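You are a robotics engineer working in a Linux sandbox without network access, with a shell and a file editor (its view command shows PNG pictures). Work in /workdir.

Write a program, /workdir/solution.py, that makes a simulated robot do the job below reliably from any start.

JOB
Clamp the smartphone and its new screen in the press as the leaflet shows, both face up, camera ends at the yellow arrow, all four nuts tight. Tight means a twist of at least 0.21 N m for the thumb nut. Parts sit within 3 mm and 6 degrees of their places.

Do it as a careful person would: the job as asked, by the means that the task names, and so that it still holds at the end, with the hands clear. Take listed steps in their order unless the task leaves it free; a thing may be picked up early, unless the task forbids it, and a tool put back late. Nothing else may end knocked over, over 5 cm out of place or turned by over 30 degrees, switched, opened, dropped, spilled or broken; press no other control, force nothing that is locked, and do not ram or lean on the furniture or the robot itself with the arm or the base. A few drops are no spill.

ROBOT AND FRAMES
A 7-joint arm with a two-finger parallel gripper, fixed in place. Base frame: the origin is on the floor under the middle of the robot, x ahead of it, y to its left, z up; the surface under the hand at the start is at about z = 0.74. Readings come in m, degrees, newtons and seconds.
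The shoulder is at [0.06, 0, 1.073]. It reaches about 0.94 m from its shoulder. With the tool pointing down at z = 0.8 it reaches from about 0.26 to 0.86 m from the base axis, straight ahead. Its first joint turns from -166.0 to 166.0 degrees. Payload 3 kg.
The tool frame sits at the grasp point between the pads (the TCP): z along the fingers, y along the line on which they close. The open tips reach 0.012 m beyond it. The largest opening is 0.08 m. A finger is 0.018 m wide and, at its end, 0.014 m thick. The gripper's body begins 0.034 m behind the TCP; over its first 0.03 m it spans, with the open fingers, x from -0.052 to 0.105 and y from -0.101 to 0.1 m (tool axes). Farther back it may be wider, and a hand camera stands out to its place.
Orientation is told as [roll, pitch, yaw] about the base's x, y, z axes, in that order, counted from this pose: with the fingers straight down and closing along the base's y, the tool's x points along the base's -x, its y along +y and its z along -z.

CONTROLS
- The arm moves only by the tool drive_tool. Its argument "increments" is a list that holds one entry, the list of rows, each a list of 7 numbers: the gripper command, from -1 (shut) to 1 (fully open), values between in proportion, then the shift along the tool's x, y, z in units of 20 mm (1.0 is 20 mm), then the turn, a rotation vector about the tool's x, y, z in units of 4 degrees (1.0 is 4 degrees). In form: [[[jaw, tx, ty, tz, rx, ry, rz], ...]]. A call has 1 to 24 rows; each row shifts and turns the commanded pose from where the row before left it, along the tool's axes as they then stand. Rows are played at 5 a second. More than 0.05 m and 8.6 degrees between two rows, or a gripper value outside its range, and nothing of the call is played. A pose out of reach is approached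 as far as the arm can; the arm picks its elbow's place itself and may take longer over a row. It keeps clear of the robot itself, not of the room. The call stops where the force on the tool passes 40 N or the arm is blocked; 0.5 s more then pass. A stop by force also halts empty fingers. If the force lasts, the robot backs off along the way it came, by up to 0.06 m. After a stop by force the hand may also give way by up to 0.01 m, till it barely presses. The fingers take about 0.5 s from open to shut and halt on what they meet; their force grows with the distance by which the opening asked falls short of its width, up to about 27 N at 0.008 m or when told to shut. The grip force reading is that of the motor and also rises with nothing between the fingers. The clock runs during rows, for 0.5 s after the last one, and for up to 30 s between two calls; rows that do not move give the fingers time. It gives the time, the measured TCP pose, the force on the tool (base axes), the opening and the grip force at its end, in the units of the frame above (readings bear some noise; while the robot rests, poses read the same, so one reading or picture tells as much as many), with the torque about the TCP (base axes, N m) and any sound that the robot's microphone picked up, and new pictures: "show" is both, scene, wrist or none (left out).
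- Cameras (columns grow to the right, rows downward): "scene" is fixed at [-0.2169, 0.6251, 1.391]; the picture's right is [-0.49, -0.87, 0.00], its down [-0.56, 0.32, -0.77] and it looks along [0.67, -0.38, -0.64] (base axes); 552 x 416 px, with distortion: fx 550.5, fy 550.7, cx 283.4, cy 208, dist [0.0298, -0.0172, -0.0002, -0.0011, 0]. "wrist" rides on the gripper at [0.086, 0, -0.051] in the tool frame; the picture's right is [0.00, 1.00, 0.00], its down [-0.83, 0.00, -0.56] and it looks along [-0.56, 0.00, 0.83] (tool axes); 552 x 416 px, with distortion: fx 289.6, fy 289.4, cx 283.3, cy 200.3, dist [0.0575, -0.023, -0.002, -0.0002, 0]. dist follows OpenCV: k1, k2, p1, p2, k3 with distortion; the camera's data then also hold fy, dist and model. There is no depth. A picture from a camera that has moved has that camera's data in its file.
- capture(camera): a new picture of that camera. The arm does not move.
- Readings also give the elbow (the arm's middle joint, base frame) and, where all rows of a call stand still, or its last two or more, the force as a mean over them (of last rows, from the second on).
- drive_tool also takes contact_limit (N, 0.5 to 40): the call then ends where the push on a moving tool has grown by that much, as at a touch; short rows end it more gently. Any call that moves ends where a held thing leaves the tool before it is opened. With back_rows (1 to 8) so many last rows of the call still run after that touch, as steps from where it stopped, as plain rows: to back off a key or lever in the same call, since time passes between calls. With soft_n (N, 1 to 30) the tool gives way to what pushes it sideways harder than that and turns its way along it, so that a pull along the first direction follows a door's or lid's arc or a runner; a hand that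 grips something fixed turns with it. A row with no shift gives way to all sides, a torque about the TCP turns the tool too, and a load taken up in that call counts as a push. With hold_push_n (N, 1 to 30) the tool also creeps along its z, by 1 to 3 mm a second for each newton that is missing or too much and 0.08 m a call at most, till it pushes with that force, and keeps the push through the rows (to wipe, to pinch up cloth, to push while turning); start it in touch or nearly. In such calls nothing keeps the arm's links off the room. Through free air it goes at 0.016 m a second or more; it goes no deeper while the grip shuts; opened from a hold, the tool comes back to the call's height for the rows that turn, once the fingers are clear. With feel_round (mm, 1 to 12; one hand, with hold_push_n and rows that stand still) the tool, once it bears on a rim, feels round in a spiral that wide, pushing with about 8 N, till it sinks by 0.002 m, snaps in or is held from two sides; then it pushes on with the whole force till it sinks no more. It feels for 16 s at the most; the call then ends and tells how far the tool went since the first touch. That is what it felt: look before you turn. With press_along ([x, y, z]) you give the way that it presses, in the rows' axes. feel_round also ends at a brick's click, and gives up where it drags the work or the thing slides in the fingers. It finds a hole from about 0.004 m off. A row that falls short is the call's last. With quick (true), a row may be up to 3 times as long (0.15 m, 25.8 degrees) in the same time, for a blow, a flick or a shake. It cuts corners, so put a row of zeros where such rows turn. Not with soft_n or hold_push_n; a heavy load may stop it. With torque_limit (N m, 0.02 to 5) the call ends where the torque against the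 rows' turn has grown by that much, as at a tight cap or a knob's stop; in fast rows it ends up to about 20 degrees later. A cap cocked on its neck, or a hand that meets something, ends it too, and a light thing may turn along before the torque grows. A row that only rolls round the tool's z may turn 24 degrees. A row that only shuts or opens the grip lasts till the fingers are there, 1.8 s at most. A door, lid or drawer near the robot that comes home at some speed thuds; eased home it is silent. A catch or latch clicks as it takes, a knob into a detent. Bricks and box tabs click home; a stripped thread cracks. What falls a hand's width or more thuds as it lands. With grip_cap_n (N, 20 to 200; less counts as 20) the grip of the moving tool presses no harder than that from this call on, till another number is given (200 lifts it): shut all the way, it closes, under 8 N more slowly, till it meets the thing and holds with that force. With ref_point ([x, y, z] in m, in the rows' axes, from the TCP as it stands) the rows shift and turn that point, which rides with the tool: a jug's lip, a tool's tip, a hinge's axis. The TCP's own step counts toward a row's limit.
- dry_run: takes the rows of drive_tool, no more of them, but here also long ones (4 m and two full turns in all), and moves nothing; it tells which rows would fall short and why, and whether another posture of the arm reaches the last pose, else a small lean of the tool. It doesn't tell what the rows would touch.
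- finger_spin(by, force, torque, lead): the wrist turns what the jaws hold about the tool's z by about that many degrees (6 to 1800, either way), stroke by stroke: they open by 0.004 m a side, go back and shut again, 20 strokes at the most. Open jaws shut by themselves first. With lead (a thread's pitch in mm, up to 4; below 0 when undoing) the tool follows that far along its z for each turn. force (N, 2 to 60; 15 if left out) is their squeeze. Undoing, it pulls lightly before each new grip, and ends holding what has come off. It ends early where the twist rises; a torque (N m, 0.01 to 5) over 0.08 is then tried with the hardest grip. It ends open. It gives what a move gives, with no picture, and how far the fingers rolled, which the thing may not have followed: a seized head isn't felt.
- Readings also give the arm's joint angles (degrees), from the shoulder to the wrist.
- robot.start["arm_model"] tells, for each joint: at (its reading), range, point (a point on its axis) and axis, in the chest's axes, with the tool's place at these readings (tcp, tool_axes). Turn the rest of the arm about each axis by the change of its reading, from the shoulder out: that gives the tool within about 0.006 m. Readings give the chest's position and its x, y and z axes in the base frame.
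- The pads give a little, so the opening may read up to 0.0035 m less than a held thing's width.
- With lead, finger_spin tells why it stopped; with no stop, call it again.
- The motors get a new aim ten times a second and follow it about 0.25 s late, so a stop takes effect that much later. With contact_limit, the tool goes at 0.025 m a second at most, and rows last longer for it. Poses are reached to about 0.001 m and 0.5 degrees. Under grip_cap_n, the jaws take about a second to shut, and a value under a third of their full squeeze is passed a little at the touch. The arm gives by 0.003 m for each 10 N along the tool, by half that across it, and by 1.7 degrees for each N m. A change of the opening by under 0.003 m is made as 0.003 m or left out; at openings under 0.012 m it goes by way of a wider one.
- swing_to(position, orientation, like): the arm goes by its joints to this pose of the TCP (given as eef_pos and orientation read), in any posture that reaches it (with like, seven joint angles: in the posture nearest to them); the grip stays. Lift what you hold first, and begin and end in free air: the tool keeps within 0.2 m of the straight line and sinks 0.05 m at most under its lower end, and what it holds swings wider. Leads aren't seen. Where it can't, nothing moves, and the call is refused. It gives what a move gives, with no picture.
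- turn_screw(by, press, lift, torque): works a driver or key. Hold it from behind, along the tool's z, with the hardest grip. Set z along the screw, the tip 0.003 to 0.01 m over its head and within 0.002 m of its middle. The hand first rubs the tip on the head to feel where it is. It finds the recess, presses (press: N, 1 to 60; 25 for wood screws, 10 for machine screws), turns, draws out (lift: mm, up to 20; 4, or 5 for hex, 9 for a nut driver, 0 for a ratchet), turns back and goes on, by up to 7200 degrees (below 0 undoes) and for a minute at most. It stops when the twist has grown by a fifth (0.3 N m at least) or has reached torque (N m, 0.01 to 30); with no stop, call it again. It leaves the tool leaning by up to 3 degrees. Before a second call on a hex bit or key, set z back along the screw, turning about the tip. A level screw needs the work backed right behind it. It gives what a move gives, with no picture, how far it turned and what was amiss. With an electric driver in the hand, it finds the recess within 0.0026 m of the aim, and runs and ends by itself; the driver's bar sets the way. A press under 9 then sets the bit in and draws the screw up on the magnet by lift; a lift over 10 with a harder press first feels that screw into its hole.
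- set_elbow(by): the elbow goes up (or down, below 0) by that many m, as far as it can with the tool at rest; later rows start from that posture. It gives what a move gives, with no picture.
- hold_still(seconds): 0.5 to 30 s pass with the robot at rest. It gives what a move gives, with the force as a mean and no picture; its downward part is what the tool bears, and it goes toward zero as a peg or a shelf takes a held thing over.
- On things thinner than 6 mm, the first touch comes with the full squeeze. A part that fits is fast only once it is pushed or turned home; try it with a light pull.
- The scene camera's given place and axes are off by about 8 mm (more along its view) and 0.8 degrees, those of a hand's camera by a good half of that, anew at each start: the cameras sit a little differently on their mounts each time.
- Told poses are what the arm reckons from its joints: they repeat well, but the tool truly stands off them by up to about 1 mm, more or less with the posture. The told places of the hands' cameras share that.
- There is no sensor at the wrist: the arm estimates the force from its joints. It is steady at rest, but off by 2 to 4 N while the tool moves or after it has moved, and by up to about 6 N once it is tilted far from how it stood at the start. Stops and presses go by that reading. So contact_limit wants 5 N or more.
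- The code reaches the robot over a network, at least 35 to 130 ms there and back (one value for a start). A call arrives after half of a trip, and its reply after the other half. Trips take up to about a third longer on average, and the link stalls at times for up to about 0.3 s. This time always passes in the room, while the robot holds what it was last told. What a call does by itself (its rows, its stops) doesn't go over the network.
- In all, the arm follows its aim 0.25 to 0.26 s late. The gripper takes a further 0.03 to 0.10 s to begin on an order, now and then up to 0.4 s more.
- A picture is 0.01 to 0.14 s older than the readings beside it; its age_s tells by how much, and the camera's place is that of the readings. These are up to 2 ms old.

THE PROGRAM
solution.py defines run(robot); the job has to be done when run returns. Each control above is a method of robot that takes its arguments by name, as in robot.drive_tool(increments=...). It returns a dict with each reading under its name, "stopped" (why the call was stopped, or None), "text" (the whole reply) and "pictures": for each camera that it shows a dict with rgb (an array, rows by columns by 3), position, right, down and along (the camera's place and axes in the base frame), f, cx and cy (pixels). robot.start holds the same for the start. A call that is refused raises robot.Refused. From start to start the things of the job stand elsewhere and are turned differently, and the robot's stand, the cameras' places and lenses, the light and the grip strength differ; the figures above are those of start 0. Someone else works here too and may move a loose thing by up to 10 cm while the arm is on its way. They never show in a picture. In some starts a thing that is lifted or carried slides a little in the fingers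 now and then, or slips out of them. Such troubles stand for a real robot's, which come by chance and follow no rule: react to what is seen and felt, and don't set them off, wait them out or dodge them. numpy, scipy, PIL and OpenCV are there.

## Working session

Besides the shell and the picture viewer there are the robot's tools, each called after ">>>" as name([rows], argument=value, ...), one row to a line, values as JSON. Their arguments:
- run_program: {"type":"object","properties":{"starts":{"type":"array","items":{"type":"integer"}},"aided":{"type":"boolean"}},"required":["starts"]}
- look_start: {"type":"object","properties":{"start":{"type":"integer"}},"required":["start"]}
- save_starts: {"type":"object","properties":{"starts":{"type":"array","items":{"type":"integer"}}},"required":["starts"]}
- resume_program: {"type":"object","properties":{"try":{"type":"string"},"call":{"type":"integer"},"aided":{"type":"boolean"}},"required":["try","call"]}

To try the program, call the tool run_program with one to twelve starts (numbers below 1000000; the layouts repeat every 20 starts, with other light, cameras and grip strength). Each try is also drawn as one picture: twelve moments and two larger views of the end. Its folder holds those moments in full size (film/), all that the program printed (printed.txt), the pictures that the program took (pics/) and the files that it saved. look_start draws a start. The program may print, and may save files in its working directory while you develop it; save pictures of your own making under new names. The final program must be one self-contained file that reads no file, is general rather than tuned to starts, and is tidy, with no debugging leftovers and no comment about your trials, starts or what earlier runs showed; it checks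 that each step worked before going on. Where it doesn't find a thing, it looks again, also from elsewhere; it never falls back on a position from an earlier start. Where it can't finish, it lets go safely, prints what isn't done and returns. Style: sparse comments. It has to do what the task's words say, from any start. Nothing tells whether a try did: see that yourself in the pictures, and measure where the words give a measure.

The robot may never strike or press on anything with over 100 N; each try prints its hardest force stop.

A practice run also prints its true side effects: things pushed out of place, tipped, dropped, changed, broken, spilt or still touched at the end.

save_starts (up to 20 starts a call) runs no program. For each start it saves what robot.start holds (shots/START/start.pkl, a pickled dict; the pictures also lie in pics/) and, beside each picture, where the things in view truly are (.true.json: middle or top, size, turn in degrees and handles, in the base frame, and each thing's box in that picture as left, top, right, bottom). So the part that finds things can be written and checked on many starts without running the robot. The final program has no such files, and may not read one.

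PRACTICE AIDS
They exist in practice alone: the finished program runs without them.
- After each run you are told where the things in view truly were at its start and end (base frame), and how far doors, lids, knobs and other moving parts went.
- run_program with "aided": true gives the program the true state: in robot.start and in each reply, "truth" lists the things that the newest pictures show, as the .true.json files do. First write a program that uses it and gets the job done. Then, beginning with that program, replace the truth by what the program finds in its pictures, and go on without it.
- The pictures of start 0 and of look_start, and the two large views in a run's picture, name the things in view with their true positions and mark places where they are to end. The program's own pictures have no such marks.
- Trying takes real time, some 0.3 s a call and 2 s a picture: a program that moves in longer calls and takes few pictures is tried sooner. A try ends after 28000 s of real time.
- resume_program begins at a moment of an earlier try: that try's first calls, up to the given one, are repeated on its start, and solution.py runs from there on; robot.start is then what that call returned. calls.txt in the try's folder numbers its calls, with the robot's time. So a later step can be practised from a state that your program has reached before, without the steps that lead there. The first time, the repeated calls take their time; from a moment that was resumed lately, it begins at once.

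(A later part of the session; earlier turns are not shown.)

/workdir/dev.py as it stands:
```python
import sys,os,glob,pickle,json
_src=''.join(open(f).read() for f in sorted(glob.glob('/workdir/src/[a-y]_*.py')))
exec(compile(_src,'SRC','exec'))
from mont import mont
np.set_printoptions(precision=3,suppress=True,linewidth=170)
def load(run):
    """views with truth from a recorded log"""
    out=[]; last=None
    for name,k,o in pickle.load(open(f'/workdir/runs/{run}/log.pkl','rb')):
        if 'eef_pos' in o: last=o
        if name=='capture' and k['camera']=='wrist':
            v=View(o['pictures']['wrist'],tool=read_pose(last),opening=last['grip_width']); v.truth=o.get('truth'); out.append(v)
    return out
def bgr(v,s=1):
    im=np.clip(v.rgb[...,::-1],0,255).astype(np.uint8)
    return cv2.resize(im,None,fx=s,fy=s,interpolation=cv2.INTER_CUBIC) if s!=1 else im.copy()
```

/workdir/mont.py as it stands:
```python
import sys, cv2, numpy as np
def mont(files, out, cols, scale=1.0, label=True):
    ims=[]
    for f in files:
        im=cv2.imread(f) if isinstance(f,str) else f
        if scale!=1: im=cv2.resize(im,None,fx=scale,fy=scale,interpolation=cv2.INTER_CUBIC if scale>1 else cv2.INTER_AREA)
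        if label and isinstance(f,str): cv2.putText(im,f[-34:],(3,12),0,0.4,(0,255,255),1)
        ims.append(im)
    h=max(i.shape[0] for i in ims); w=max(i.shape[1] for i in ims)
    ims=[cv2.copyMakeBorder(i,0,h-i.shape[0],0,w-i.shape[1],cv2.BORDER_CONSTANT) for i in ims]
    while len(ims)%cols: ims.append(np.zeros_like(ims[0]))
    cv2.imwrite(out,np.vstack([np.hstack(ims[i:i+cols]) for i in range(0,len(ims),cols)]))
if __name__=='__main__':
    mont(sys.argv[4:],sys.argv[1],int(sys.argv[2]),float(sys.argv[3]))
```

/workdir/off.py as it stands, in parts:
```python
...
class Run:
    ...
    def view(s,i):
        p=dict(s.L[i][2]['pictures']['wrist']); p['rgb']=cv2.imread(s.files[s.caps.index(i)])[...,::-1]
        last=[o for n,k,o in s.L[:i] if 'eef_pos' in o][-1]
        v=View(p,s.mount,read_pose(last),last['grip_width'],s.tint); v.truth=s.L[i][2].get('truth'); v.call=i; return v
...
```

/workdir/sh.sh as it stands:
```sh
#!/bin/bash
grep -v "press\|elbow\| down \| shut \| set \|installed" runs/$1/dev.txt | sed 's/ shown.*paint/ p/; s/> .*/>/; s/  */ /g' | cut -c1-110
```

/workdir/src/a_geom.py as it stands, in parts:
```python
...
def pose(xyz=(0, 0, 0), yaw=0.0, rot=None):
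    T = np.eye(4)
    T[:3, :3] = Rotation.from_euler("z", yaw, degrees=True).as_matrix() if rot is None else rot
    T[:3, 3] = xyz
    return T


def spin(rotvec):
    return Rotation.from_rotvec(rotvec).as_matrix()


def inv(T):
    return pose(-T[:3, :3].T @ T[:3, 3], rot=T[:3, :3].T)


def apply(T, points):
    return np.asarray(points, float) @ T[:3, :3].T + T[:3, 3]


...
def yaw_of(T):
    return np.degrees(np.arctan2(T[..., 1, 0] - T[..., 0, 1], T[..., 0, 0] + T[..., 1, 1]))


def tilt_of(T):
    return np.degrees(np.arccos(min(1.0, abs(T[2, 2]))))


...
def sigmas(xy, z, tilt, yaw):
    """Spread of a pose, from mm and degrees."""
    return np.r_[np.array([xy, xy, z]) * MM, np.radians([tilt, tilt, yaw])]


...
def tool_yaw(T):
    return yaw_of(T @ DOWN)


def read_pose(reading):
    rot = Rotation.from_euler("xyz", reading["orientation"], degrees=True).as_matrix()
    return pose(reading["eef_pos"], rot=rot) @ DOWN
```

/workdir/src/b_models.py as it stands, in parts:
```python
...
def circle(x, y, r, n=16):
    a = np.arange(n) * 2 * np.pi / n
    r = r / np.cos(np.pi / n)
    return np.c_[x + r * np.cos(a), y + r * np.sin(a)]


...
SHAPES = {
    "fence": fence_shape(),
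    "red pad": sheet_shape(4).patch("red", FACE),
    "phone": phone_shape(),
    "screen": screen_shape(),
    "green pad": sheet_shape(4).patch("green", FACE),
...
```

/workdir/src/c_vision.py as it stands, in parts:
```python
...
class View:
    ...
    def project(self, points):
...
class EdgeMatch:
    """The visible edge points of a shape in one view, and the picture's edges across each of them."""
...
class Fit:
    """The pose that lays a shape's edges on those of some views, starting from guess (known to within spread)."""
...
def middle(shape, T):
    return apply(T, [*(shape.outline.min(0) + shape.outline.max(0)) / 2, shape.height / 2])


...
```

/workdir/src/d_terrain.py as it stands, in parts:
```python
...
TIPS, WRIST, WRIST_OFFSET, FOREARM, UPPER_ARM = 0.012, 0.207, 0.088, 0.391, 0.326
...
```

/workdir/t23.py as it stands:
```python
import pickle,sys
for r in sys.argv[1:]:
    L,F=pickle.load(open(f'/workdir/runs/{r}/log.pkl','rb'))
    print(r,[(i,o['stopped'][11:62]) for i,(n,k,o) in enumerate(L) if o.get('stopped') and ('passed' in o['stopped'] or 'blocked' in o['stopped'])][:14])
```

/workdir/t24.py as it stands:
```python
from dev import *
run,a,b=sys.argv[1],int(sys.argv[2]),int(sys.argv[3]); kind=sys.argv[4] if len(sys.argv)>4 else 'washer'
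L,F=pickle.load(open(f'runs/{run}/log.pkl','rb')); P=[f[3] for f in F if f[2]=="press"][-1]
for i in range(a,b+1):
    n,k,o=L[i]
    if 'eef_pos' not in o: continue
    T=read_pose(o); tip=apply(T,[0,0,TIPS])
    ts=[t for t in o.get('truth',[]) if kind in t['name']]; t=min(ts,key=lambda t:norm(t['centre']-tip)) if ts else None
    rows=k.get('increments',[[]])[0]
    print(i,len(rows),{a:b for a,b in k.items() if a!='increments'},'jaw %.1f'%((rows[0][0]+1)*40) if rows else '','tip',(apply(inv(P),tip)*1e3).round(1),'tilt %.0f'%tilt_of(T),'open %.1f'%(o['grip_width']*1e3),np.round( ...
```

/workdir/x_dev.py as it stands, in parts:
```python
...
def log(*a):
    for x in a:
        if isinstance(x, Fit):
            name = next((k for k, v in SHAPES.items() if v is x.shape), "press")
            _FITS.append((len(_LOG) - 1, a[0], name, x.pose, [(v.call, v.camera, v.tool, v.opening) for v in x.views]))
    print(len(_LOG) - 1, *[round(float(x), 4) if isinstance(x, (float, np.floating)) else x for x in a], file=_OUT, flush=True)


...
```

>>> run_program(starts=[135,136,137,138,139,140,141,144], aided=true)

```text
start 135: the program ran to its end; ended at 644 s after 422 calls; force stops 0; side effects: none; picture: runs/048_start135/film.png
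truly, at the start (base frame, m): end fence middle [0.169, 0.566, 0.75], turned 128.0 degrees; end fence middle [0.383, 0.258, 0.75], turned 35.0 degrees; red silicone pad middle [0.417, 0.574, 0.753], turned -46.0 degrees; open smartphone middle [0.353, 0.512, 0.754], turned -46.0 degrees; new screen middle [0.289, 0.451, 0.752], turned -46.0 degrees; green foam pad middle [0.761, 0.286, 0.753], turned -42.0 degrees; pressure block middle [0.702, 0.22, 0.755], turned -42.0 degrees; clamp bar middle [0.657, 0.429, 0.745], turned -128.0 degrees; clamp bar middle [0.481, 0.2, 0.745], turned 112.0 degrees; washer middle [0.186, 0.439, 0.752], turned -46.0 degrees; washer middle [0.215, 0.409, 0.752], turned -46.0 degrees; washer middle [0.244, 0.379, 0.752], turned -46.0 degrees; washer middle [0.274, 0.349, 0.752], turned -46.0 degrees; thumb nut middle [0.633, 0.153, 0.751], turned 59.0 degrees; thumb nut middle [0.757, 0.101, 0.747], turned -45.0 degrees; thumb nut middle [0.639, 0.043, 0.751], turned 117.0 degrees
truly, at the end (base frame, m): end fence middle [0.506, 0.438, 0.766], turned 135.0 degrees; end fence middle [0.6, 0.344, 0.766], turned -45.0 degrees; red silicone pad middle [0.552, 0.391, 0.758], turned -45.0 degrees; open smartphone middle [0.552, 0.391, 0.763], turned -45.0 degrees; green foam pad middle [0.554, 0.39, 0.771], turned -45.0 degrees; pressure block middle [0.553, 0.391, 0.777], turned -45.0 degrees; clamp bar middle [0.58, 0.363, 0.786], turned 135.0 degrees; clamp bar middle [0.527, 0.417, 0.786], turned 135.0 degrees; washer middle [0.561, 0.453, 0.792], turned -77.0 degrees; washer middle [0.49, 0.382, 0.792], turned -76.0 degrees; washer middle [0.615, 0.4, 0.792], turned -76.0 degrees; washer middle [0.544, 0.328, 0.792], turned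 -76.0 degrees; thumb nut middle [0.491, 0.382, 0.806], turned 90.0 degrees; thumb nut middle [0.561, 0.453, 0.806], turned 15.0 degrees; thumb nut middle [0.615, 0.399, 0.806], turned 147.0 degrees; thumb nut middle [0.544, 0.328, 0.806], turned 110.0 degrees
Done: the press is assembled, and the nuts take 0 N m.
troubles: [['169', "the bar isn't where it was"]]
calls 423 real 793 robot 644.1

start 136: the program ran to its end; ended at 549 s after 382 calls; force stops 0; side effects: none; picture: runs/048_start136/film.png
truly, at the start (base frame, m): end fence middle [0.198, 0.634, 0.75], turned 160.0 degrees; end fence middle [0.497, 0.256, 0.75], turned -58.0 degrees; red silicone pad middle [0.435, 0.644, 0.753], turned -43.0 degrees; open smartphone middle [0.374, 0.579, 0.754], turned -43.0 degrees; new screen middle [0.313, 0.514, 0.752], turned -43.0 degrees; green foam pad middle [0.777, 0.338, 0.753], turned -42.0 degrees; pressure block middle [0.718, 0.271, 0.755], turned -42.0 degrees; clamp bar middle [0.402, 0.316, 0.745], turned 12.0 degrees; clamp bar middle [0.477, 0.38, 0.745], turned 46.0 degrees; washer middle [0.211, 0.498, 0.752], turned -43.0 degrees; washer middle [0.242, 0.469, 0.752], turned -43.0 degrees; washer middle [0.272, 0.44, 0.752], turned -43.0 degrees; washer middle [0.303, 0.411, 0.752], turned -43.0 degrees; thumb nut middle [0.563, 0.306, 0.747], turned 91.0 degrees; thumb nut middle [0.688, 0.21, 0.751], turned 93.0 degrees; thumb nut middle [0.55, 0.186, 0.751], turned -47.0 degrees
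truly, at the end (base frame, m): end fence middle [0.506, 0.508, 0.766], turned 135.0 degrees; end fence middle [0.6, 0.414, 0.766], turned -45.0 degrees; red silicone pad middle [0.552, 0.461, 0.758], turned -45.0 degrees; open smartphone middle [0.553, 0.461, 0.763], turned -45.0 degrees; new screen middle [0.553, 0.461, 0.768], turned -45.0 degrees; green foam pad middle [0.554, 0.461, 0.771], turned -45.0 degrees; pressure block middle [0.553, 0.461, 0.777], turned -45.0 degrees; clamp bar middle [0.527, 0.488, 0.786], turned -45.0 degrees; clamp bar middle [0.581, 0.434, 0.786], turned -45.0 degrees; washer middle [0.49, 0.452, 0.792], turned -56.0 degrees; washer middle [0.615, 0.469, 0.792], turned -74.0 degrees; washer middle [0.545, 0.399, 0.792], turned -75.0 degrees; washer middle [0.562, 0.524, 0.792], turned -25.0 degrees; thumb nut middle [0.615, 0.47, 0.806], turned 91.0 degrees; thumb nut middle [0.491, 0.453, 0.806], turned 121.0 degrees; thumb nut middle [0.561, 0.523, 0.806], turned -16.0 degrees
Done: the press is assembled, and the nuts take 0 N m.
troubles: []
calls 383 real 676 robot 549.0

start 137: the program ran to its end; ended at 975 s after 246 calls; force stops 0; side effects: none; picture: runs/048_start137/film.png
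truly, at the start (base frame, m): end fence middle [0.351, 0.357, 0.75], turned 131.0 degrees; end fence middle [0.453, 0.368, 0.75], turned 50.0 degrees; red silicone pad middle [0.427, 0.617, 0.753], turned -45.0 degrees; open smartphone middle [0.364, 0.554, 0.754], turned -45.0 degrees; new screen middle [0.301, 0.491, 0.752], turned -45.0 degrees; green foam pad middle [0.762, 0.294, 0.753], turned -47.0 degrees; pressure block middle [0.697, 0.234, 0.755], turned -47.0 degrees; clamp bar middle [0.349, 0.258, 0.745], turned 48.0 degrees; clamp bar middle [0.455, 0.279, 0.745], turned 54.0 degrees; washer middle [0.198, 0.478, 0.752], turned -45.0 degrees; washer middle [0.228, 0.448, 0.752], turned -45.0 degrees; washer middle [0.258, 0.419, 0.752], turned -45.0 degrees; washer middle [0.287, 0.389, 0.752], turned -45.0 degrees; thumb nut middle [0.588, 0.19, 0.751], turned 3.0 degrees; thumb nut middle [0.682, 0.054, 0.747], turned -5.0 degrees; thumb nut middle [0.588, 0.111, 0.751], turned -168.0 degrees
truly, at the end (base frame, m): end fence middle [0.407, 0.353, 0.755], turned 64.0 degrees; end fence middle [0.506, 0.438, 0.766], turned 135.0 degrees; red silicone pad middle [0.427, 0.617, 0.753], turned -45.0 degrees; open smartphone middle [0.364, 0.554, 0.754], turned -45.0 degrees; new screen middle [0.301, 0.491, 0.752], turned -45.0 degrees; green foam pad middle [0.762, 0.294, 0.753], turned -47.0 degrees; pressure block middle [0.697, 0.234, 0.755], turned -47.0 degrees; clamp bar middle [0.349, 0.258, 0.745], turned 48.0 degrees; clamp bar middle [0.455, 0.279, 0.745], turned 54.0 degrees; washer middle [0.198, 0.478, 0.752], turned -45.0 degrees; washer middle [0.228, 0.448, 0.752], turned -45.0 degrees; washer middle [0.258, 0.419, 0.752],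 turned -45.0 degrees; washer middle [0.287, 0.389, 0.752], turned -45.0 degrees; thumb nut middle [0.588, 0.19, 0.751], turned 3.0 degrees; thumb nut middle [0.682, 0.054, 0.747], turned -5.0 degrees; thumb nut middle [0.588, 0.111, 0.751], turned -168.0 degrees
Not done: fence, red pad, phone, screen, green pad, block, bar, bar, washer, washer, washer, washer, nut, nut, nut, nut, tightening the nuts. Reason: the fence on its ears isn't where it was.
troubles: [['52', 'the arm stopped on its way (stopped in row 11: th'], ['71', "the fence on its ears isn't where it was"], ['87', "the fence on its ears isn't where it was"], ['103', "the fence on its ears isn't where it was"], ['117', "the fence on its ears isn't where it was"], ['134', "the fence on its ears isn't where it was"], ['151', "the fence on its ears isn't where it was"], ['167', "the fence on its ears isn't where it was"]]
calls 247 real 1438 robot 974.8

start 138: the program ran to its end; ended at 1024 s after 577 calls; force stops 3, the hardest at 279 N; side effects: none; picture: runs/048_start138/film.png
truly, at the start (base frame, m): end fence middle [0.467, 0.276, 0.75], turned 48.0 degrees; end fence middle [0.553, 0.235, 0.75], turned -81.0 degrees; red silicone pad middle [0.529, 0.67, 0.753], turned -43.0 degrees; open smartphone middle [0.468, 0.605, 0.754], turned -43.0 degrees; new screen middle [0.407, 0.54, 0.752], turned -43.0 degrees; green foam pad middle [0.837, 0.342, 0.753], turned -45.0 degrees; pressure block middle [0.774, 0.279, 0.755], turned -45.0 degrees; clamp bar middle [0.459, 0.362, 0.745], turned 39.0 degrees; clamp bar middle [0.55, 0.377, 0.745], turned -119.0 degrees; washer middle [0.305, 0.523, 0.752], turned -43.0 degrees; washer middle [0.336, 0.494, 0.752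], turned -43.0 degrees; washer middle [0.366, 0.466, 0.752], turned -43.0 degrees; washer middle [0.397, 0.437, 0.752], turned -43.0 degrees; thumb nut middle [0.701, 0.265, 0.751], turned 152.0 degrees; thumb nut middle [0.827, 0.197, 0.747], turned -7.0 degrees; thumb nut middle [0.639, 0.192, 0.751], turned -45.0 degrees
truly, at the end (base frame, m): end fence middle [0.577, 0.508, 0.766], turned 135.0 degrees; end fence middle [0.671, 0.414, 0.766], turned -45.0 degrees; red silicone pad middle [0.624, 0.46, 0.758], turned -45.0 degrees; open smartphone middle [0.624, 0.461, 0.763], turned -45.0 degrees; new screen middle [0.623, 0.461, 0.768], turned -45.0 degrees; green foam pad middle [0.624, 0.461, 0.771], turned -45.0 degrees; pressure block middle [0.624, 0.46, 0.777], turned -45.0 degrees; clamp bar middle [0.597, 0.489, 0.786], turned -45.0 degrees; clamp bar middle [0.65, 0.435, 0.786], turned 135.0 degrees; washer middle [0.561, 0.453, 0.792], turned -72.0 degrees; washer middle [0.686, 0.47, 0.792], turned -74.0 degrees; washer middle [0.615, 0.398, 0.792], turned -74.0 degrees; washer middle [0.632, 0.524, 0.792], turned -43.0 degrees; thumb nut middle [0.686, 0.47, 0.806], turned 152.0 degrees; thumb nut middle [0.615, 0.399, 0.806], turned 55.0 degrees; thumb nut middle [0.632, 0.523, 0.806], turned -15.0 degrees
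Done: the press is assembled, and the nuts take 0 N m.
troubles: [['130', 'the arm stopped on its way (stopped in row 24: t'], ['148', 'the arm stopped on its way (stopped in row 24: t'], ['197', 'the arm stopped on its way (stopped in row 24: t']]
calls 578 real 1170 robot 1023.6

start 139: the program ran to its end; ended at 893 s after 533 calls; force stops 0; side effects: none; picture: runs/048_start139/film.png
truly, at the start (base frame, m): end fence middle [0.133, 0.637, 0.75], turned 45.0 degrees; end fence middle [0.42, 0.339, 0.75], turned -138.0 degrees; red silicone pad middle [0.422, 0.716, 0.753], turned -45.0 degrees; open smartphone middle [0.36, 0.653, 0.754], turned -45.0 degrees; new screen middle [0.297, 0.591, 0.752], turned -45.0 degrees; green foam pad middle [0.786, 0.41, 0.753], turned -43.0 degrees; pressure block middle [0.726, 0.344, 0.755], turned -43.0 degrees; clamp bar middle [0.464, 0.395, 0.745], turned 54.0 degrees; clamp bar middle [0.466, 0.483, 0.745], turned -151.0 degrees; washer middle [0.194, 0.577, 0.752], turned -45.0 degrees; washer middle [0.224, 0.547, 0.752], turned -45.0 degrees; washer middle [0.253, 0.518, 0.752], turned -45.0 degrees; washer middle [0.283, 0.488, 0.752], turned -45.0 degrees; thumb nut middle [0.522, 0.407, 0.747], turned -132.0 degrees; thumb nut middle [0.666, 0.267, 0.751], turned -25.0 degrees; thumb nut middle [0.562, 0.345, 0.747], turned -64.0 degrees
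truly, at the end (base frame, m): end fence middle [0.6, 0.485, 0.766], turned -45.0 degrees; end fence middle [0.506, 0.579, 0.766], turned 135.0 degrees; red silicone pad middle [0.553, 0.532, 0.758], turned -45.0 degrees; open smartphone middle [0.553, 0.532, 0.763], turned -45.0 degrees; new screen middle [0.553, 0.532, 0.768], turned -45.0 degrees; green foam pad middle [0.553, 0.533, 0.771], turned -45.0 degrees; pressure block middle [0.553, 0.533, 0.777], turned -45.0 degrees; clamp bar middle [0.526, 0.559, 0.786], turned -44.0 degrees; clamp bar middle [0.58, 0.505, 0.786], turned 135.0 degrees; washer middle [0.491, 0.523, 0.792], turned -65.0 degrees; washer middle [0.562, 0.594, 0.792], turned -76.0 degrees; washer middle [0.615, 0.54, 0.792], turned -76.0 degrees; thumb nut middle [0.615, 0.54, 0.806], turned -127.0 degrees; thumb nut middle [0.544, 0.47, 0.806], turned -42.0 degrees; thumb nut middle [0.561, 0.594, 0.806], turned -34.0 degrees; thumb nut middle [0.491, 0.523, 0.806], turned 10.0 degrees
Done: the press is assembled, and the nuts take 0 N m.
troubles: [['77', 'the arm stopped on its way (stopped in row 7: the'], ['324', 'the washer sits badly in the fingers'], ['430', "the nut isn't where it was"], ['478', 'the arm stopped on its way (stopped in row 5: th']]
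calls 534 real 1043 robot 892.6

start 140: the program ran to its end; ended at 505 s after 384 calls; force stops 0; side effects: none; picture: runs/048_start140/film.png
truly, at the start (base frame, m): end fence middle [0.357, 0.329, 0.75], turned -104.0 degrees; end fence middle [0.441, 0.267, 0.75], turned -166.0 degrees; red silicone pad middle [0.402, 0.572, 0.753], turned -46.0 degrees; open smartphone middle [0.337, 0.51, 0.754], turned -46.0 degrees; new screen middle [0.273, 0.449, 0.752], turned -46.0 degrees; green foam pad middle [0.747, 0.238, 0.753], turned -50.0 degrees; pressure block middle [0.679, 0.18, 0.755], turned -50.0 degrees; clamp bar middle [0.388, 0.125, 0.745], turned 38.0 degrees; clamp bar middle [0.305, 0.246, 0.745], turned 52.0 degrees; washer middle [0.17, 0.438, 0.752], turned -46.0 degrees; washer middle [0.199, 0.408, 0.752], turned -46.0 degrees; washer middle [0.228, 0.377, 0.752], turned -46.0 degrees; washer middle [0.257, 0.347, 0.752], turned -46.0 degrees; thumb nut middle [0.466, 0.184, 0.747], turned 141.0 degrees; thumb nut middle [0.576, 0.098, 0.751], turned 144.0 degrees; thumb nut middle [0.517, 0.124, 0.751], turned 127.0 degrees
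truly, at the end (base frame, m): end fence middle [0.471, 0.402, 0.766], turned 135.0 degrees; end fence middle [0.565, 0.308, 0.766], turned -45.0 degrees; red silicone pad middle [0.517, 0.356, 0.758], turned -45.0 degrees; open smartphone middle [0.517, 0.355, 0.763], turned -45.0 degrees; green foam pad middle [0.518, 0.355, 0.771], turned -45.0 degrees; pressure block middle [0.518, 0.355, 0.777], turned -45.0 degrees; clamp bar middle [0.491, 0.381, 0.786], turned -45.0 degrees; clamp bar middle [0.544, 0.329, 0.786], turned -45.0 degrees; washer middle [0.526, 0.417, 0.792], turned -77.0 degrees; washer middle [0.455, 0.346, 0.792], turned -76.0 degrees; washer middle [0.58, 0.364, 0.792], turned -76.0 degrees; thumb nut middle [0.526, 0.417, 0.806], turned 173.0 degrees; thumb nut middle [0.509, 0.293, 0.806], turned 177.0 degrees; thumb nut middle [0.455, 0.346, 0.806], turned 159.0 degrees; thumb nut middle [0.58, 0.363, 0.806], turned 88.0 degrees; parts mat middle [0.651, 0.156, 0.745], turned -50.0 degrees
Done: the press is assembled, and the nuts take 0 N m.
troubles: []
calls 385 real 614 robot 504.8

start 141: the program ran to its end; ended at 631 s after 431 calls; force stops 0; side effects: none; picture: runs/048_start141/film.png
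truly, at the start (base frame, m): end fence middle [0.296, 0.438, 0.75], turned 137.0 degrees; end fence middle [0.382, 0.262, 0.75], turned 129.0 degrees; red silicone pad middle [0.359, 0.678, 0.753], turned -43.0 degrees; open smartphone middle [0.299, 0.612, 0.754], turned -43.0 degrees; new screen middle [0.238, 0.547, 0.752], turned -43.0 degrees; green foam pad middle [0.682, 0.344, 0.753], turned -36.0 degrees; pressure block middle [0.629, 0.272, 0.755], turned -36.0 degrees; clamp bar middle [0.312, 0.321, 0.745], turned 83.0 degrees; clamp bar middle [0.441, 0.339, 0.745], turned 63.0 degrees; washer middle [0.136, 0.529, 0.752], turned -43.0 degrees; washer middle [0.167, 0.501, 0.752], turned -43.0 degrees; washer middle [0.198, 0.472, 0.752], turned -43.0 degrees; washer middle [0.229, 0.444, 0.752], turned -43.0 degrees; thumb nut middle [0.526, 0.238, 0.751], turned -167.0 degrees; thumb nut middle [0.577, 0.173, 0.751], turned -115.0 degrees; thumb nut middle [0.426, 0.22, 0.747], turned -146.0 degrees
truly, at the end (base frame, m): end fence middle [0.529, 0.414, 0.766], turned -45.0 degrees; end fence middle [0.435, 0.508, 0.766], turned 135.0 degrees; red silicone pad middle [0.482, 0.461, 0.758], turned -45.0 degrees; open smartphone middle [0.482, 0.461, 0.763], turned -45.0 degrees; green foam pad middle [0.482, 0.462, 0.771], turned -45.0 degrees; pressure block middle [0.483, 0.461, 0.777], turned -45.0 degrees; clamp bar middle [0.455, 0.487, 0.786], turned -44.0 degrees; clamp bar middle [0.509, 0.435, 0.786], turned -45.0 degrees; washer middle [0.545, 0.47, 0.792], turned -60.0 degrees; washer middle [0.491, 0.523, 0.792], turned -73.0 degrees; thumb nut middle [0.491, 0.523, 0.806], turned -136.0 degrees; thumb nut middle [0.42, 0.453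, 0.806], turned -89.0 degrees; thumb nut middle [0.544, 0.47, 0.806], turned -144.0 degrees; thumb nut middle [0.474, 0.399, 0.806], turned 152.0 degrees; parts mat middle [0.608, 0.243, 0.745], turned -36.0 degrees; leaflet middle [0.71, 0.582, 0.873], turned -47.0 degrees
Done: the press is assembled, and the nuts take 0 N m.
troubles: [['245', 'the arm stopped on its way (stopped in row 14: t'], ['373', 'the arm stopped on its way (stopped in row 5: th']]
calls 432 real 746 robot 631.2

start 144: the program ran to its end; ended at 748 s after 485 calls; force stops 0; side effects: none; picture: runs/048_start144/film.png
truly, at the start (base frame, m): end fence middle [0.326, 0.458, 0.75], turned -131.0 degrees; end fence middle [0.528, 0.426, 0.75], turned 47.0 degrees; red silicone pad middle [0.373, 0.764, 0.753], turned -43.0 degrees; open smartphone middle [0.313, 0.698, 0.754], turned -43.0 degrees; new screen middle [0.253, 0.633, 0.752], turned -43.0 degrees; green foam pad middle [0.758, 0.425, 0.753], turned -46.0 degrees; pressure block middle [0.694, 0.363, 0.755], turned -46.0 degrees; clamp bar middle [0.41, 0.361, 0.745], turned 52.0 degrees; clamp bar middle [0.431, 0.437, 0.745], turned 54.0 degrees; washer middle [0.151, 0.615, 0.752], turned -43.0 degrees; washer middle [0.182, 0.587, 0.752], turned -43.0 degrees; washer middle [0.212, 0.558, 0.752], turned -43.0 degrees; washer middle [0.243, 0.53, 0.752], turned -43.0 degrees; thumb nut middle [0.607, 0.325, 0.751], turned -46.0 degrees; thumb nut middle [0.62, 0.214, 0.751], turned 68.0 degrees; thumb nut middle [0.512, 0.367, 0.747], turned 125.0 degrees
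truly, at the end (base frame, m): 
Done: the press is assembled, and the nuts take 0 N m.
troubles: [['351', 'the arm stopped on its way (stopped in row 10: t'], ['379', 'the arm stopped on its way (out of reach)'], ['405', 'the arm stopped on its way (stopped in row 7: th']]
calls 486 real 877 robot 748.4
```

```bash
cd /workdir && python3 t23.py 048_start138; ./sh.sh 048_start138 | sed -n '/^1[01][0-9] /,/^2[0-9][0-9] /p' | grep -v "found \(nut\|washer\|bar\|block\)" | head -44; python3 t24.py 048_start138 124 133 green | cut -c1-170; python3 - <<'E'
import pickle
L,F=pickle.load(open('runs/048_start138/log.pkl','rb'))
for i in (129,130): print(L[i][2]['text'][:900])
E
```

```text
048_start138 [(130, 'row 24: the force on the tool passed its limit at 2'), (148, 'row 24: the force on the tool passed its limit at 1'), (197, 'row 24: the force on the tool passed its limit at 4')]
100 held <[624.3 460.4 790.2] yaw -44.9 tilt 0.2 sup 0.82 p 1.00>
109 seated <[623.5 460.6 759.9] yaw -45.4 tilt 0.5 sup 0.93 p 1.00>
111 look <[406.8 539.5 751.4] yaw -43.2 tilt 0.1 sup 0.93 p 1.00>
113 look <[406.8 539.6 751.5] yaw -43.2 tilt 0.2 sup 0.90 p 1.00>
113 == screen [ 0.1 71. 4. 0. 0. 0. 10. -0. 0. 11. ]
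118 held <[406.9 539. 751.9] yaw -43.0 tilt 0.2 sup 0.67 p 1.00>
118 slid <[406.9 539. 751.9] yaw -43.0 tilt 0.2 sup 0.67 p 1.00>
120 held <[624.1 460.4 791.2] yaw -44.9 tilt 0.1 sup 0.69 p 1.00>
120 slid <[624.1 460.4 791.2] yaw -44.9 tilt 0.1 sup 0.69 p 1.00>
125 seated <[623. 460.4 767.4] yaw -44.9 tilt 0.2 sup 0.90 p 1.00>
127 look <[836.2 341.6 750.5] yaw -45.0 tilt 0.4 sup 0.99 p 1.00>
129 look <[836.1 341.7 750.6] yaw -45.0 tilt 0.4 sup 0.98 p 1.00>
129 == green pad None
129 slide [222.31 103.33 10.88 222.33 90.33 10.88] 35.0
130 TROUBLE the arm stopped on its way (stopped in row 24: the force on the tool passed its limit at 279 N (th
143 found green pad <[836.1 341.3 750.9] yaw -44.4 tilt 1.1 sup 0.98 p 1.00>
143 found green pad <[830.1 358.1 740. ] yaw -45.0 tilt 3.5 sup 0.71 p 0.79>
145 look <[836.1 341.6 750.5] yaw -45.1 tilt 0.2 sup 0.99 p 1.00>
147 look <[836. 341.5 750.8] yaw -45.1 tilt 0.5 sup 0.98 p 1.00>
147 == green pad None
147 slide [222.48 103.16 11.08 222.47 90.16 11.08] 35.0
148 TROUBLE the arm stopped on its way (stopped in row 24: the force on the tool passed its limit at 108 N (th
161 found green pad <[836.6 341.6 750.2] yaw -44.3 tilt 1.9 sup 0.96 p 1.00>
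161 found green pad <[830. 357.9 740.1] yaw -45.6 tilt 4.3 sup 0.72 p 0.79>
163 look <[836.1 341.8 750.7] yaw -45.1 tilt 0.5 sup 0.99 p 1.00>
165 look <[836.1 341.9 750.5] yaw -45.1 tilt 0.2 sup 0.98 p 1.00>
165 == green pad None
167 look <[773.4 278.8 750.9] yaw -45.0 tilt 0.0 sup 0.99 p 1.00>
169 look <[773.3 278.7 750.8] yaw -45.0 tilt 0.2 sup 0.98 p 1.00>
169 room block True
175 held <[773.1 279. 751. ] yaw -45.0 tilt 0.2 sup 0.99 p 1.00>
177 held <[763.1 289. 766.1] yaw -45.1 tilt 0.1 sup 0.98 p 1.00>
192 found green pad <[836.4 341.5 750.5] yaw -44.5 tilt 1.1 sup 0.92 p 1.00>
192 found green pad <[824.8 350.3 752.2] yaw -46.0 tilt 2.5 sup 0.72 p 0.80>
194 look <[836.3 341.9 750.9] yaw -45.1 tilt 0.3 sup 0.99 p 1.00>
196 look <[836.3 341.9 750.6] yaw -45.1 tilt 0.1 sup 0.98 p 1.00>
196 == green pad None
196 slide [222.36 103.69 10.89 222.36 90.69 10.89] 35.0
197 TROUBLE the arm stopped on its way (stopped in row 24: the force on the tool passed its limit at 40 N (the
211 found green pad <[836.8 341.6 749.9] yaw -44.4 tilt 1.2 sup 0.94 p 1.00>
124 3 {} jaw 67.0 tip [ 0.3  0.  80.1] tilt 0 open 66.8 [-0.  4.  2.]  (array([236.,  68.,  -3.]), 0)
126 19 {} jaw 71.0 tip [236.9   6.1 126.2] tilt 6 open 70.8 [-0.  3. -1.]  (array([236.,  68.,  -3.]), 0)
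128 7 {} jaw 71.0 tip [236.8  16.   88.4] tilt 16 open 70.8 [-1.  2.  0.]  (array([236.,  68.,  -3.]), 0)
130 24 {} jaw 30.0 tip [19.9 52.3 43.6] tilt 22 open 30.3 [-5.  2.  2.] 24: the force on the tool passed its limit at 279 N (th (array([236.,  68.,  -3.]), 0)
131 24 {} jaw 30.0 tip [ -50.3 -100.9  369.2] tilt 14 open 30.0 [ 1.  2. -2.]  (array([236.,  68.,  -3.]), 0)
132 1 {} jaw 30.0 tip [ -50.3 -100.8  369. ] tilt 14 open 30.0 [ 1.  2. -2.]  (array([236.,  68.,  -3.]), 0)
taken
time: 215.9
eef_pos: [0.6694, 0.4842, 0.8112]
orientation: [0.7, 21.9, 179.2]
wrist_force: [-5.2, 2.5, 1.6]
torque: [-0.44, -0.27, -0.28]
grip_width: 0.0303
grasp_force: 0.7
joint angles: [34.3, 54.7, 7.4, 78.2, -36.1, 35.5, -113.8]
elbow: [0.3058, 0.1811, 1.1892]
joints allow a turn about the tool's z of: [270.0, -100.0]
chest position: [-0.0003, -0.0001, 1.073]
chest axes: [[1.0, -0.0001, 0.0002], [0.0001, 1.0, 0.0001], [-0.0002, -0.0001, 1.0]]
stops so far: 1, the hardest at 279 N
stopped in row 24: the force on the tool passed its limit at 279 N (the readings are from after the stop); the commanded pose is now the measured one
```

```bash
cd /workdir && cat > t35.py <<'E'
from dev import *
run,c=sys.argv[1],int(sys.argv[2])
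L,F=pickle.load(open(f'runs/{run}/log.pkl','rb')); P=[f[3] for f in F if f[2]=="press"][-1]
prev=[o for n,k,o in L[:c] if 'eef_pos' in o][-1]
T=read_pose(prev); print(prev['joint angles'],prev['time'])
for r in L[c][1]['increments'][0]:
    T=T@pose(np.array(r[1:4])*.02,rot=spin(np.radians(np.array(r[4:])*4)))
    print((apply(inv(P),apply(T,[0,0,TIPS]))*1e3).round(),round(tool_yaw(T)-yaw_of(P)),round(tilt_of(T)),end=' | ')
print(); print(L[c][2]['joint angles'],L[c][2]['time'])
E
python3 t35.py 048_start138 130;  ./sh.sh 048_start138 | sed -n '/^21[0-9] /,/^33[0-9] /p' | grep -v "found\|look\|held" | head -20
```

```text
[22.0, 53.7, -0.8, 72.3, 10.6, 40.2, -30.8] 201.5
[237.  16.  88.] 90 16 | [237.  16.  88.] 90 16 | [222.  15.  88.] 93 15 | [192.  14.  86.] 100 13 | [162.  13.  83.] 106 11 | [132.  11.  81.] 113 9 | [103.  10.  79.] 119 8 | [73.  9. 76.] 126 6 | [43.  7. 74.] 132 4 | [14.  6. 72.] 138 2 | [-15.   5.  69.] 145 0 | [-45.   4.  67.] 151 1 | [-74.   3.  65.] 158 3 | [-103.    2.   63.] 164 5 | [-133.    1.   60.] 171 7 | [-162.    0.   58.] 177 9 | [-162.    4.   56.] 183 10 | [-133.   11.   54.] 190 12 | [-104.   19.   51.] 196 14 | [-75.  27.  49.] 203 16 | [-46.  35.  47.] 209 18 | [-17.  43.  44.] 216 19 | [11. 51. 42.] 222 21 | [40. 59. 40.] -131 23 | 
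[34.3, 54.7, 7.4, 78.2, -36.1, 35.5, -113.8] 215.9
215 == green pad None
219 room block True
249 == green pad None
253 room block True
280 == green pad None
280 slide [222.6 103.39 11.08 222.59 90.39 11.08] 35.0
294 == green pad [ 20. 62. 2.2 20.4 -46.1 -0.8 11. -211.8 -8.8 -5.1]
328 == green pad [ 0.1 71. 5. 0. 0. 0. 11. -0. 0. 13. ]
```

```bash
cd /workdir && python3 t24.py 047_start132 183 189 block | cut -c1-190; grep "^18[0-9] " runs/047_start132/dev.txt | cut -c1-120; echo; ./sh.sh 048_start137 | grep "fence\|look" | sed -n 5,24p; python3 - <<'E'
import pickle
L,F=pickle.load(open('runs/048_start137/log.pkl','rb'))
print([t for t in L[71][2]['truth'] if 'fence' in t['name']])
L,F=pickle.load(open('runs/048_start144/log.pkl','rb'))
print(L[379][2]['text'])
E
python3 t35.py 048_start144 379; ./sh.sh 048_start144 | sed -n '/^34[0-9] /,/^44[0-9] /p' | grep -v "found nut\|look"
```

```text
183 7 {} jaw 40.0 tip [  29.5 -239.6   27. ] tilt 0 open 40.3 [ 2. -1. -1.]  (array([ 1.,  1., 22.]), 0)
185 1 {} jaw 34.0 tip [  29.9 -241.     4.8] tilt 0 open 34.2 [ 1. -1.  0.]  (array([ 1.,  1., 22.]), 0)
186 1 {} jaw 34.0 tip [  29.7 -240.     4.7] tilt 0 open 34.2 [ 1. -0.  0.]  (array([ 1.,  1., 22.]), 0)
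187 4 {'contact_limit': 7} jaw 34.0 tip [  29.5 -239.4  -14.9] tilt 0 open 34.2 [1. 0. 0.] 4: the force on the tool passed its limit at 40 N (the  (array([ 1.,  1., 22.]), 0)
188 1 {} jaw 34.0 tip [  29.6 -239.4  -15.1] tilt 0 open 34.2 [ 1. -0.  0.]  (array([ 1.,  1., 22.]), 0)
189 1 {} jaw 34.0 tip [  29.6 -239.5  -14.2] tilt 0 open 34.2 [ 1. -0. -0.]  (array([ 1.,  1., 22.]), 0)
180 seated <[526.2 417.8 778.2] yaw -44.9 tilt 1.1 sup 0.79 shown 0.83 paint 1.00> [  0.38   0.29  -1.45  16.54 -11.15  
182 look <[404.1 199.7 740.2] yaw 46.6 tilt 0.6 sup 0.91 shown 1.00 paint 1.00>
184 look <[403.7 199.4 739.5] yaw 46.6 tilt 0.6 sup 0.81 shown 1.00 paint 1.00>
184 == bar [ 0.6 34.   8.5  0.   0.   0.  13.5 38.   0.  25. ]
187 down stopped in row 4: the force on the tool  [ 0.4   0.65  0.58  0.06 -2.47 -2.82]

31 == fence [ 8.6 31. 4.1 2. 0.4 -12. 27.6 -72. -0. 0. ]
45 look <[348. 361.4 739.4] yaw -48.8 tilt 0.5 sup 0.95 p 1.00>
47 look <[348. 361.4 739.4] yaw -48.8 tilt 0.8 sup 0.94 p 1.00>
47 == fence [ 1.9 31. 15. 0. 0. 0. 17. 72. 0. 0. ]
67 found fence on its ears <[406. 352.2 740.7] yaw 86.3 tilt 2.0 sup 0.94 p 1.00>
67 found fence on its ears <[395.6 529.2 777.4] yaw 44.1 tilt 9.9 sup 0.70 p 0.70>
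69 look <[405.5 329.8 744.1] yaw 75.9 tilt 13.6 sup 0.60 p 1.00>
71 look <[404.8 330.9 743.1] yaw 77.0 tilt 13.1 sup 0.35 p 1.00>
71 TROUBLE the fence on its ears isn't where it was
83 found fence on its ears <[406.3 352.2 740.8] yaw 86.3 tilt 1.8 sup 0.94 p 1.00>
83 found fence on its ears <[426.3 351.5 740.1] yaw 86.3 tilt 13.3 sup 0.76 p 1.00>
83 found fence on its ears <[395.9 529.6 777.8] yaw 44.4 tilt 8.5 sup 0.69 p 0.75>
85 look <[398.6 349.7 727.8] yaw 85.8 tilt 4.4 sup 0.62 p 1.00>
87 look <[401.1 350.5 727.5] yaw 86.3 tilt 3.3 sup 0.49 p 1.00>
87 TROUBLE the fence on its ears isn't where it was
99 found fence on its ears <[406.1 352.4 741.5] yaw 86.3 tilt 1.6 sup 0.96 p 1.00>
99 found fence on its ears <[426.7 352.1 740.2] yaw 86.4 tilt 13.8 sup 0.72 p 1.00>
99 found fence on its ears <[395.5 529.5 778.9] yaw 44.5 tilt 8.1 sup 0.67 p 0.70>
101 look <[407.9 335.8 738.6] yaw 76.4 tilt 12.5 sup 0.60 p 1.00>
103 look <[407.8 333.7 740.4] yaw 74.7 tilt 13.9 sup 0.11 p 1.00>
[{'name': 'end fence', 'centre': [0.407, 0.353, 0.755], 'size': [0.031, 0.076, 0.02], 'yaw': 64.0, 'tilt': 90, 'foot_top_z': [0.74, 0.771]}, {'name': 'end fence', 'centre': [0.506, 0.438, 0.766], 'size': [0.031, 0.076, 0.02], 'yaw': 135.0, 'tilt': 0, 'foot_top_z': [0.756, 0.776]}]
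time: 589.0
eef_pos: [0.5775, 0.5783, 0.8309]
orientation: [-1.2, 11.9, 90.1]
wrist_force: [0.0, -0.4, -1.1]
torque: [0.09, -0.07, 0.21]
grip_width: 0.0265
grasp_force: 37.4
joint angles: [48.3, 78.2, 7.7, 25.5, -16.1, 85.2, -37.1]
elbow: [0.269, 0.2511, 1.0571]
out of reach, approached as far as the arm can: row 6 (row 6: the arm is stretched; short by 0.009 m and 5.0 degrees)
joints allow a turn about the tool's z of: [160.0, -170.0]
chest position: [0.0, -0.0001, 1.073]
chest axes: [[1.0, 0.0001, 0.0], [-0.0001, 1.0, 0.0], [0.0, 0.0, 1.0]]
[39.8, 59.2, 13.6, 60.9, -13.2, 61.4, -36.5] 586.1
[37. 49. 76.] 135 0 | [37. 49. 76.] 135 0 | [37. 49. 76.] 135 3 | [36. 50. 63.] 135 8 | [36. 51. 62.] 135 13 | [35. 51. 72.] 135 18 | [35. 52. 72.] 135 20 | [35. 52. 72.] 135 20 | [35. 52. 72.] 135 20 | 
[48.3, 78.2, 7.7, 25.5, -16.1, 85.2, -37.1] 589.0
343 == nut [ 0. 40. 11.5 0. 0. 0. 14.5 38. 50. 37. ]
350 held <[512.4 366.7 740.3] yaw -44.9 tilt 0.3 sup 0.81 p 1.00>
351 TROUBLE the arm stopped on its way (stopped in row 10: the held thing left the tool; the commanded pose is
369 == nut [ 1.6 40. 8.4 0. 0. 0. 17.6 38. 50. 37. ]
376 held <[564.6 429.6 735.2] yaw -44.9 tilt 0.5 sup 0.35 p 1.00>
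376 slid <[564.5 426. 737.8] yaw -44.9 tilt 19.5 sup 0.49 p 1.00>
378 held <[579.3 576.8 826.6] yaw -44.9 tilt 0.7 sup 0.37 p 1.00>
378 slid <[578.8 572.6 829.6] yaw -44.9 tilt 19.5 sup 0.50 p 1.00>
379 TROUBLE the arm stopped on its way (out of reach)
398 == nut [ 0.1 40. 11.5 0. 0. 0. 14.5 38. 50. 37. ]
404 held <[607.7 323.9 744.4] yaw -44.9 tilt 0.4 sup 0.97 p 1.00>
405 TROUBLE the arm stopped on its way (stopped in row 7: the held thing left the tool; the commanded pose is 
423 == nut [ 0.1 40. 11.5 0. 0. 0. 14.5 38. 50. 37. ]
428 held <[612.4 340.9 744.5] yaw -44.9 tilt 0.3 sup 0.97 p 1.00>
430 held <[579.5 575.1 826.3] yaw -14.9 tilt 0.6 sup 0.93 p 1.00>
440 seated <[580.4 575.4 799. ] yaw -44.9 tilt 0.1 sup 0.90 p 1.00>
```

```bash
cd /workdir && cat > t36.py <<'E'
from off import *
def draw(v,sh,T,half=70,z=3,extra=()):
    c=v.project(middle(sh,T)[None])[0]; im=bgr(v,z)
    for TT,col in [(T,(0,0,255)),*[(e,(0,255,0)) for e in extra]]:
        m=EdgeMatch(v,sh,TT,3)
        for p in m.pixels: cv2.circle(im,tuple(((p+.5)*z).astype(int)),1,col,-1)
    im=cv2.copyMakeBorder(im,half*z,half*z,half*z,half*z,0); x,y=(np.clip(c,0,v.size-1)*z).astype(int)
    return im[y:y+2*half*z,x:x+2*half*z]
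if __name__=='__main__':
    R=Run('048_start137'); sh=SHAPES['fence on its ears']
    f=[f for f in R.F if f[0]==67 and f[2]=='fence on its ears'][0]; T=f[3]
    print([x[0] for x in f[4]])
    ims=[draw(R.view(c),sh,T) for c in [x[0] for x in f[4]]+[69,71,85,87]]
    mont(ims,'v/a.png',3)
    for c in (69,85,101):
        v=R.view(c)
        print(Fit(sh,T,[v],sigmas(6,4,2,3),(),9),Fit(sh,T,[v],sigmas(6,4,2,3),(),4))
E
python3 t36.py; grep "^67 " runs/048_start137/dev.txt | cut -c1-100
```

```text
[63, 57]
<[406.3 356.  740. ] yaw 86.6 tilt 1.8 sup 0.57 shown 1.00 paint 0.30> <[406.3 355.8 739.9] yaw 86.5 tilt 2.1 sup 0.58 shown 1.00 paint 0.35>
<[406.6 355.9 739.8] yaw 86.6 tilt 2.2 sup 0.58 shown 1.00 paint 0.10> <[406.5 355.9 739.8] yaw 86.7 tilt 2.3 sup 0.58 shown 1.00 paint 0.10>
<[406.6 356.1 739.8] yaw 86.4 tilt 1.5 sup 0.57 shown 1.00 paint 0.15> <[406.6 356.1 739.8] yaw 86.4 tilt 1.5 sup 0.57 shown 1.00 paint 0.15>
67 found fence on its ears <[406.  352.2 740.7] yaw 86.3 tilt 2.0 sup 0.94 shown 1.00 paint 1.00>
67 found fence on its ears <[395.6 529.2 777.4] yaw 44.1 tilt 9.9 sup 0.70 shown 1.00 paint 0.70>
67 found red pad <[426.3 617.2 750.9] yaw -45.9 tilt 0.9 sup 0.92 shown 0.71 paint 1.00>
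67 found red pad <[416.5 628.2 750.3] yaw -45.0 tilt 1.7 sup 0.71 shown 0.68 paint 0.87>
67 found red pad <[405.9 638.3 751.3] yaw -45.1 tilt 1.3 sup 0.65 shown 0.77 paint 0.88>
67 found phone <[363.7 555.3 749.1] yaw -44.9 tilt 1.0 sup 0.95 shown 1.00 paint 1.00>
67 found screen <[301.1 491.  751.4] yaw -45.0 tilt 0.1 sup 0.90 shown 1.00 paint 1.00>
67 found green pad <[762.2 294.5 749.9] yaw -47.1 tilt 0.1 sup 0.99 shown 0.80 paint 1.00>
67 found green pad <[748.  309.4 751.6] yaw -48.0 tilt 3.3 sup 0.67 shown 0.88 paint 0.80>
67 found block <[696.7 233.9 751.3] yaw 133.0 tilt 1.1 sup 0.99 shown 1.00 paint 1.00>
67 found bar <[349.  257.8 739.1] yaw 48.2 tilt 0.9 sup 0.93 shown 1.00 paint 1.00>
67 found bar <[453.2 279.1 737.2] yaw 54.0 tilt 5.0 sup 0.92 shown 1.00 paint 1.00>
67 found washer <[287.4 389.3 751.1] yaw -44.9 tilt 0.7 sup 0.99 shown 1.00 paint 1.00>
67 found washer <[258.  418.3 751.1] yaw -44.9 tilt 0.8 sup 0.98 shown 1.00 paint 1.00>
67 found washer <[198.3 478.3 750.5] yaw -44.9 tilt 0.4 sup 0.98 shown 1.00 paint 1.00>
67 found washer <[228.4 448.  751.3] yaw -44.9 tilt 1.0 sup 0.97 shown 1.00 paint 1.00>
67 found nut <[590.  189.  741.1] yaw -44.9 tilt 1.0 sup 0.97 shown 1.00 paint 1.00>
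67 found nut <[590.  109.1 740.7] yaw -44.9 tilt 0.6 sup 0.97 shown 1.00 paint 1.00>
67 found nut <[681.8  54.6 740.3] yaw -44.9 tilt 0.5 sup 0.96 shown 1.00 paint 1.00>
67 found nut <[642.6  17.4 739.5] yaw -44.9 tilt 0.9 sup 0.94 shown 1.00 paint 1.00>
```

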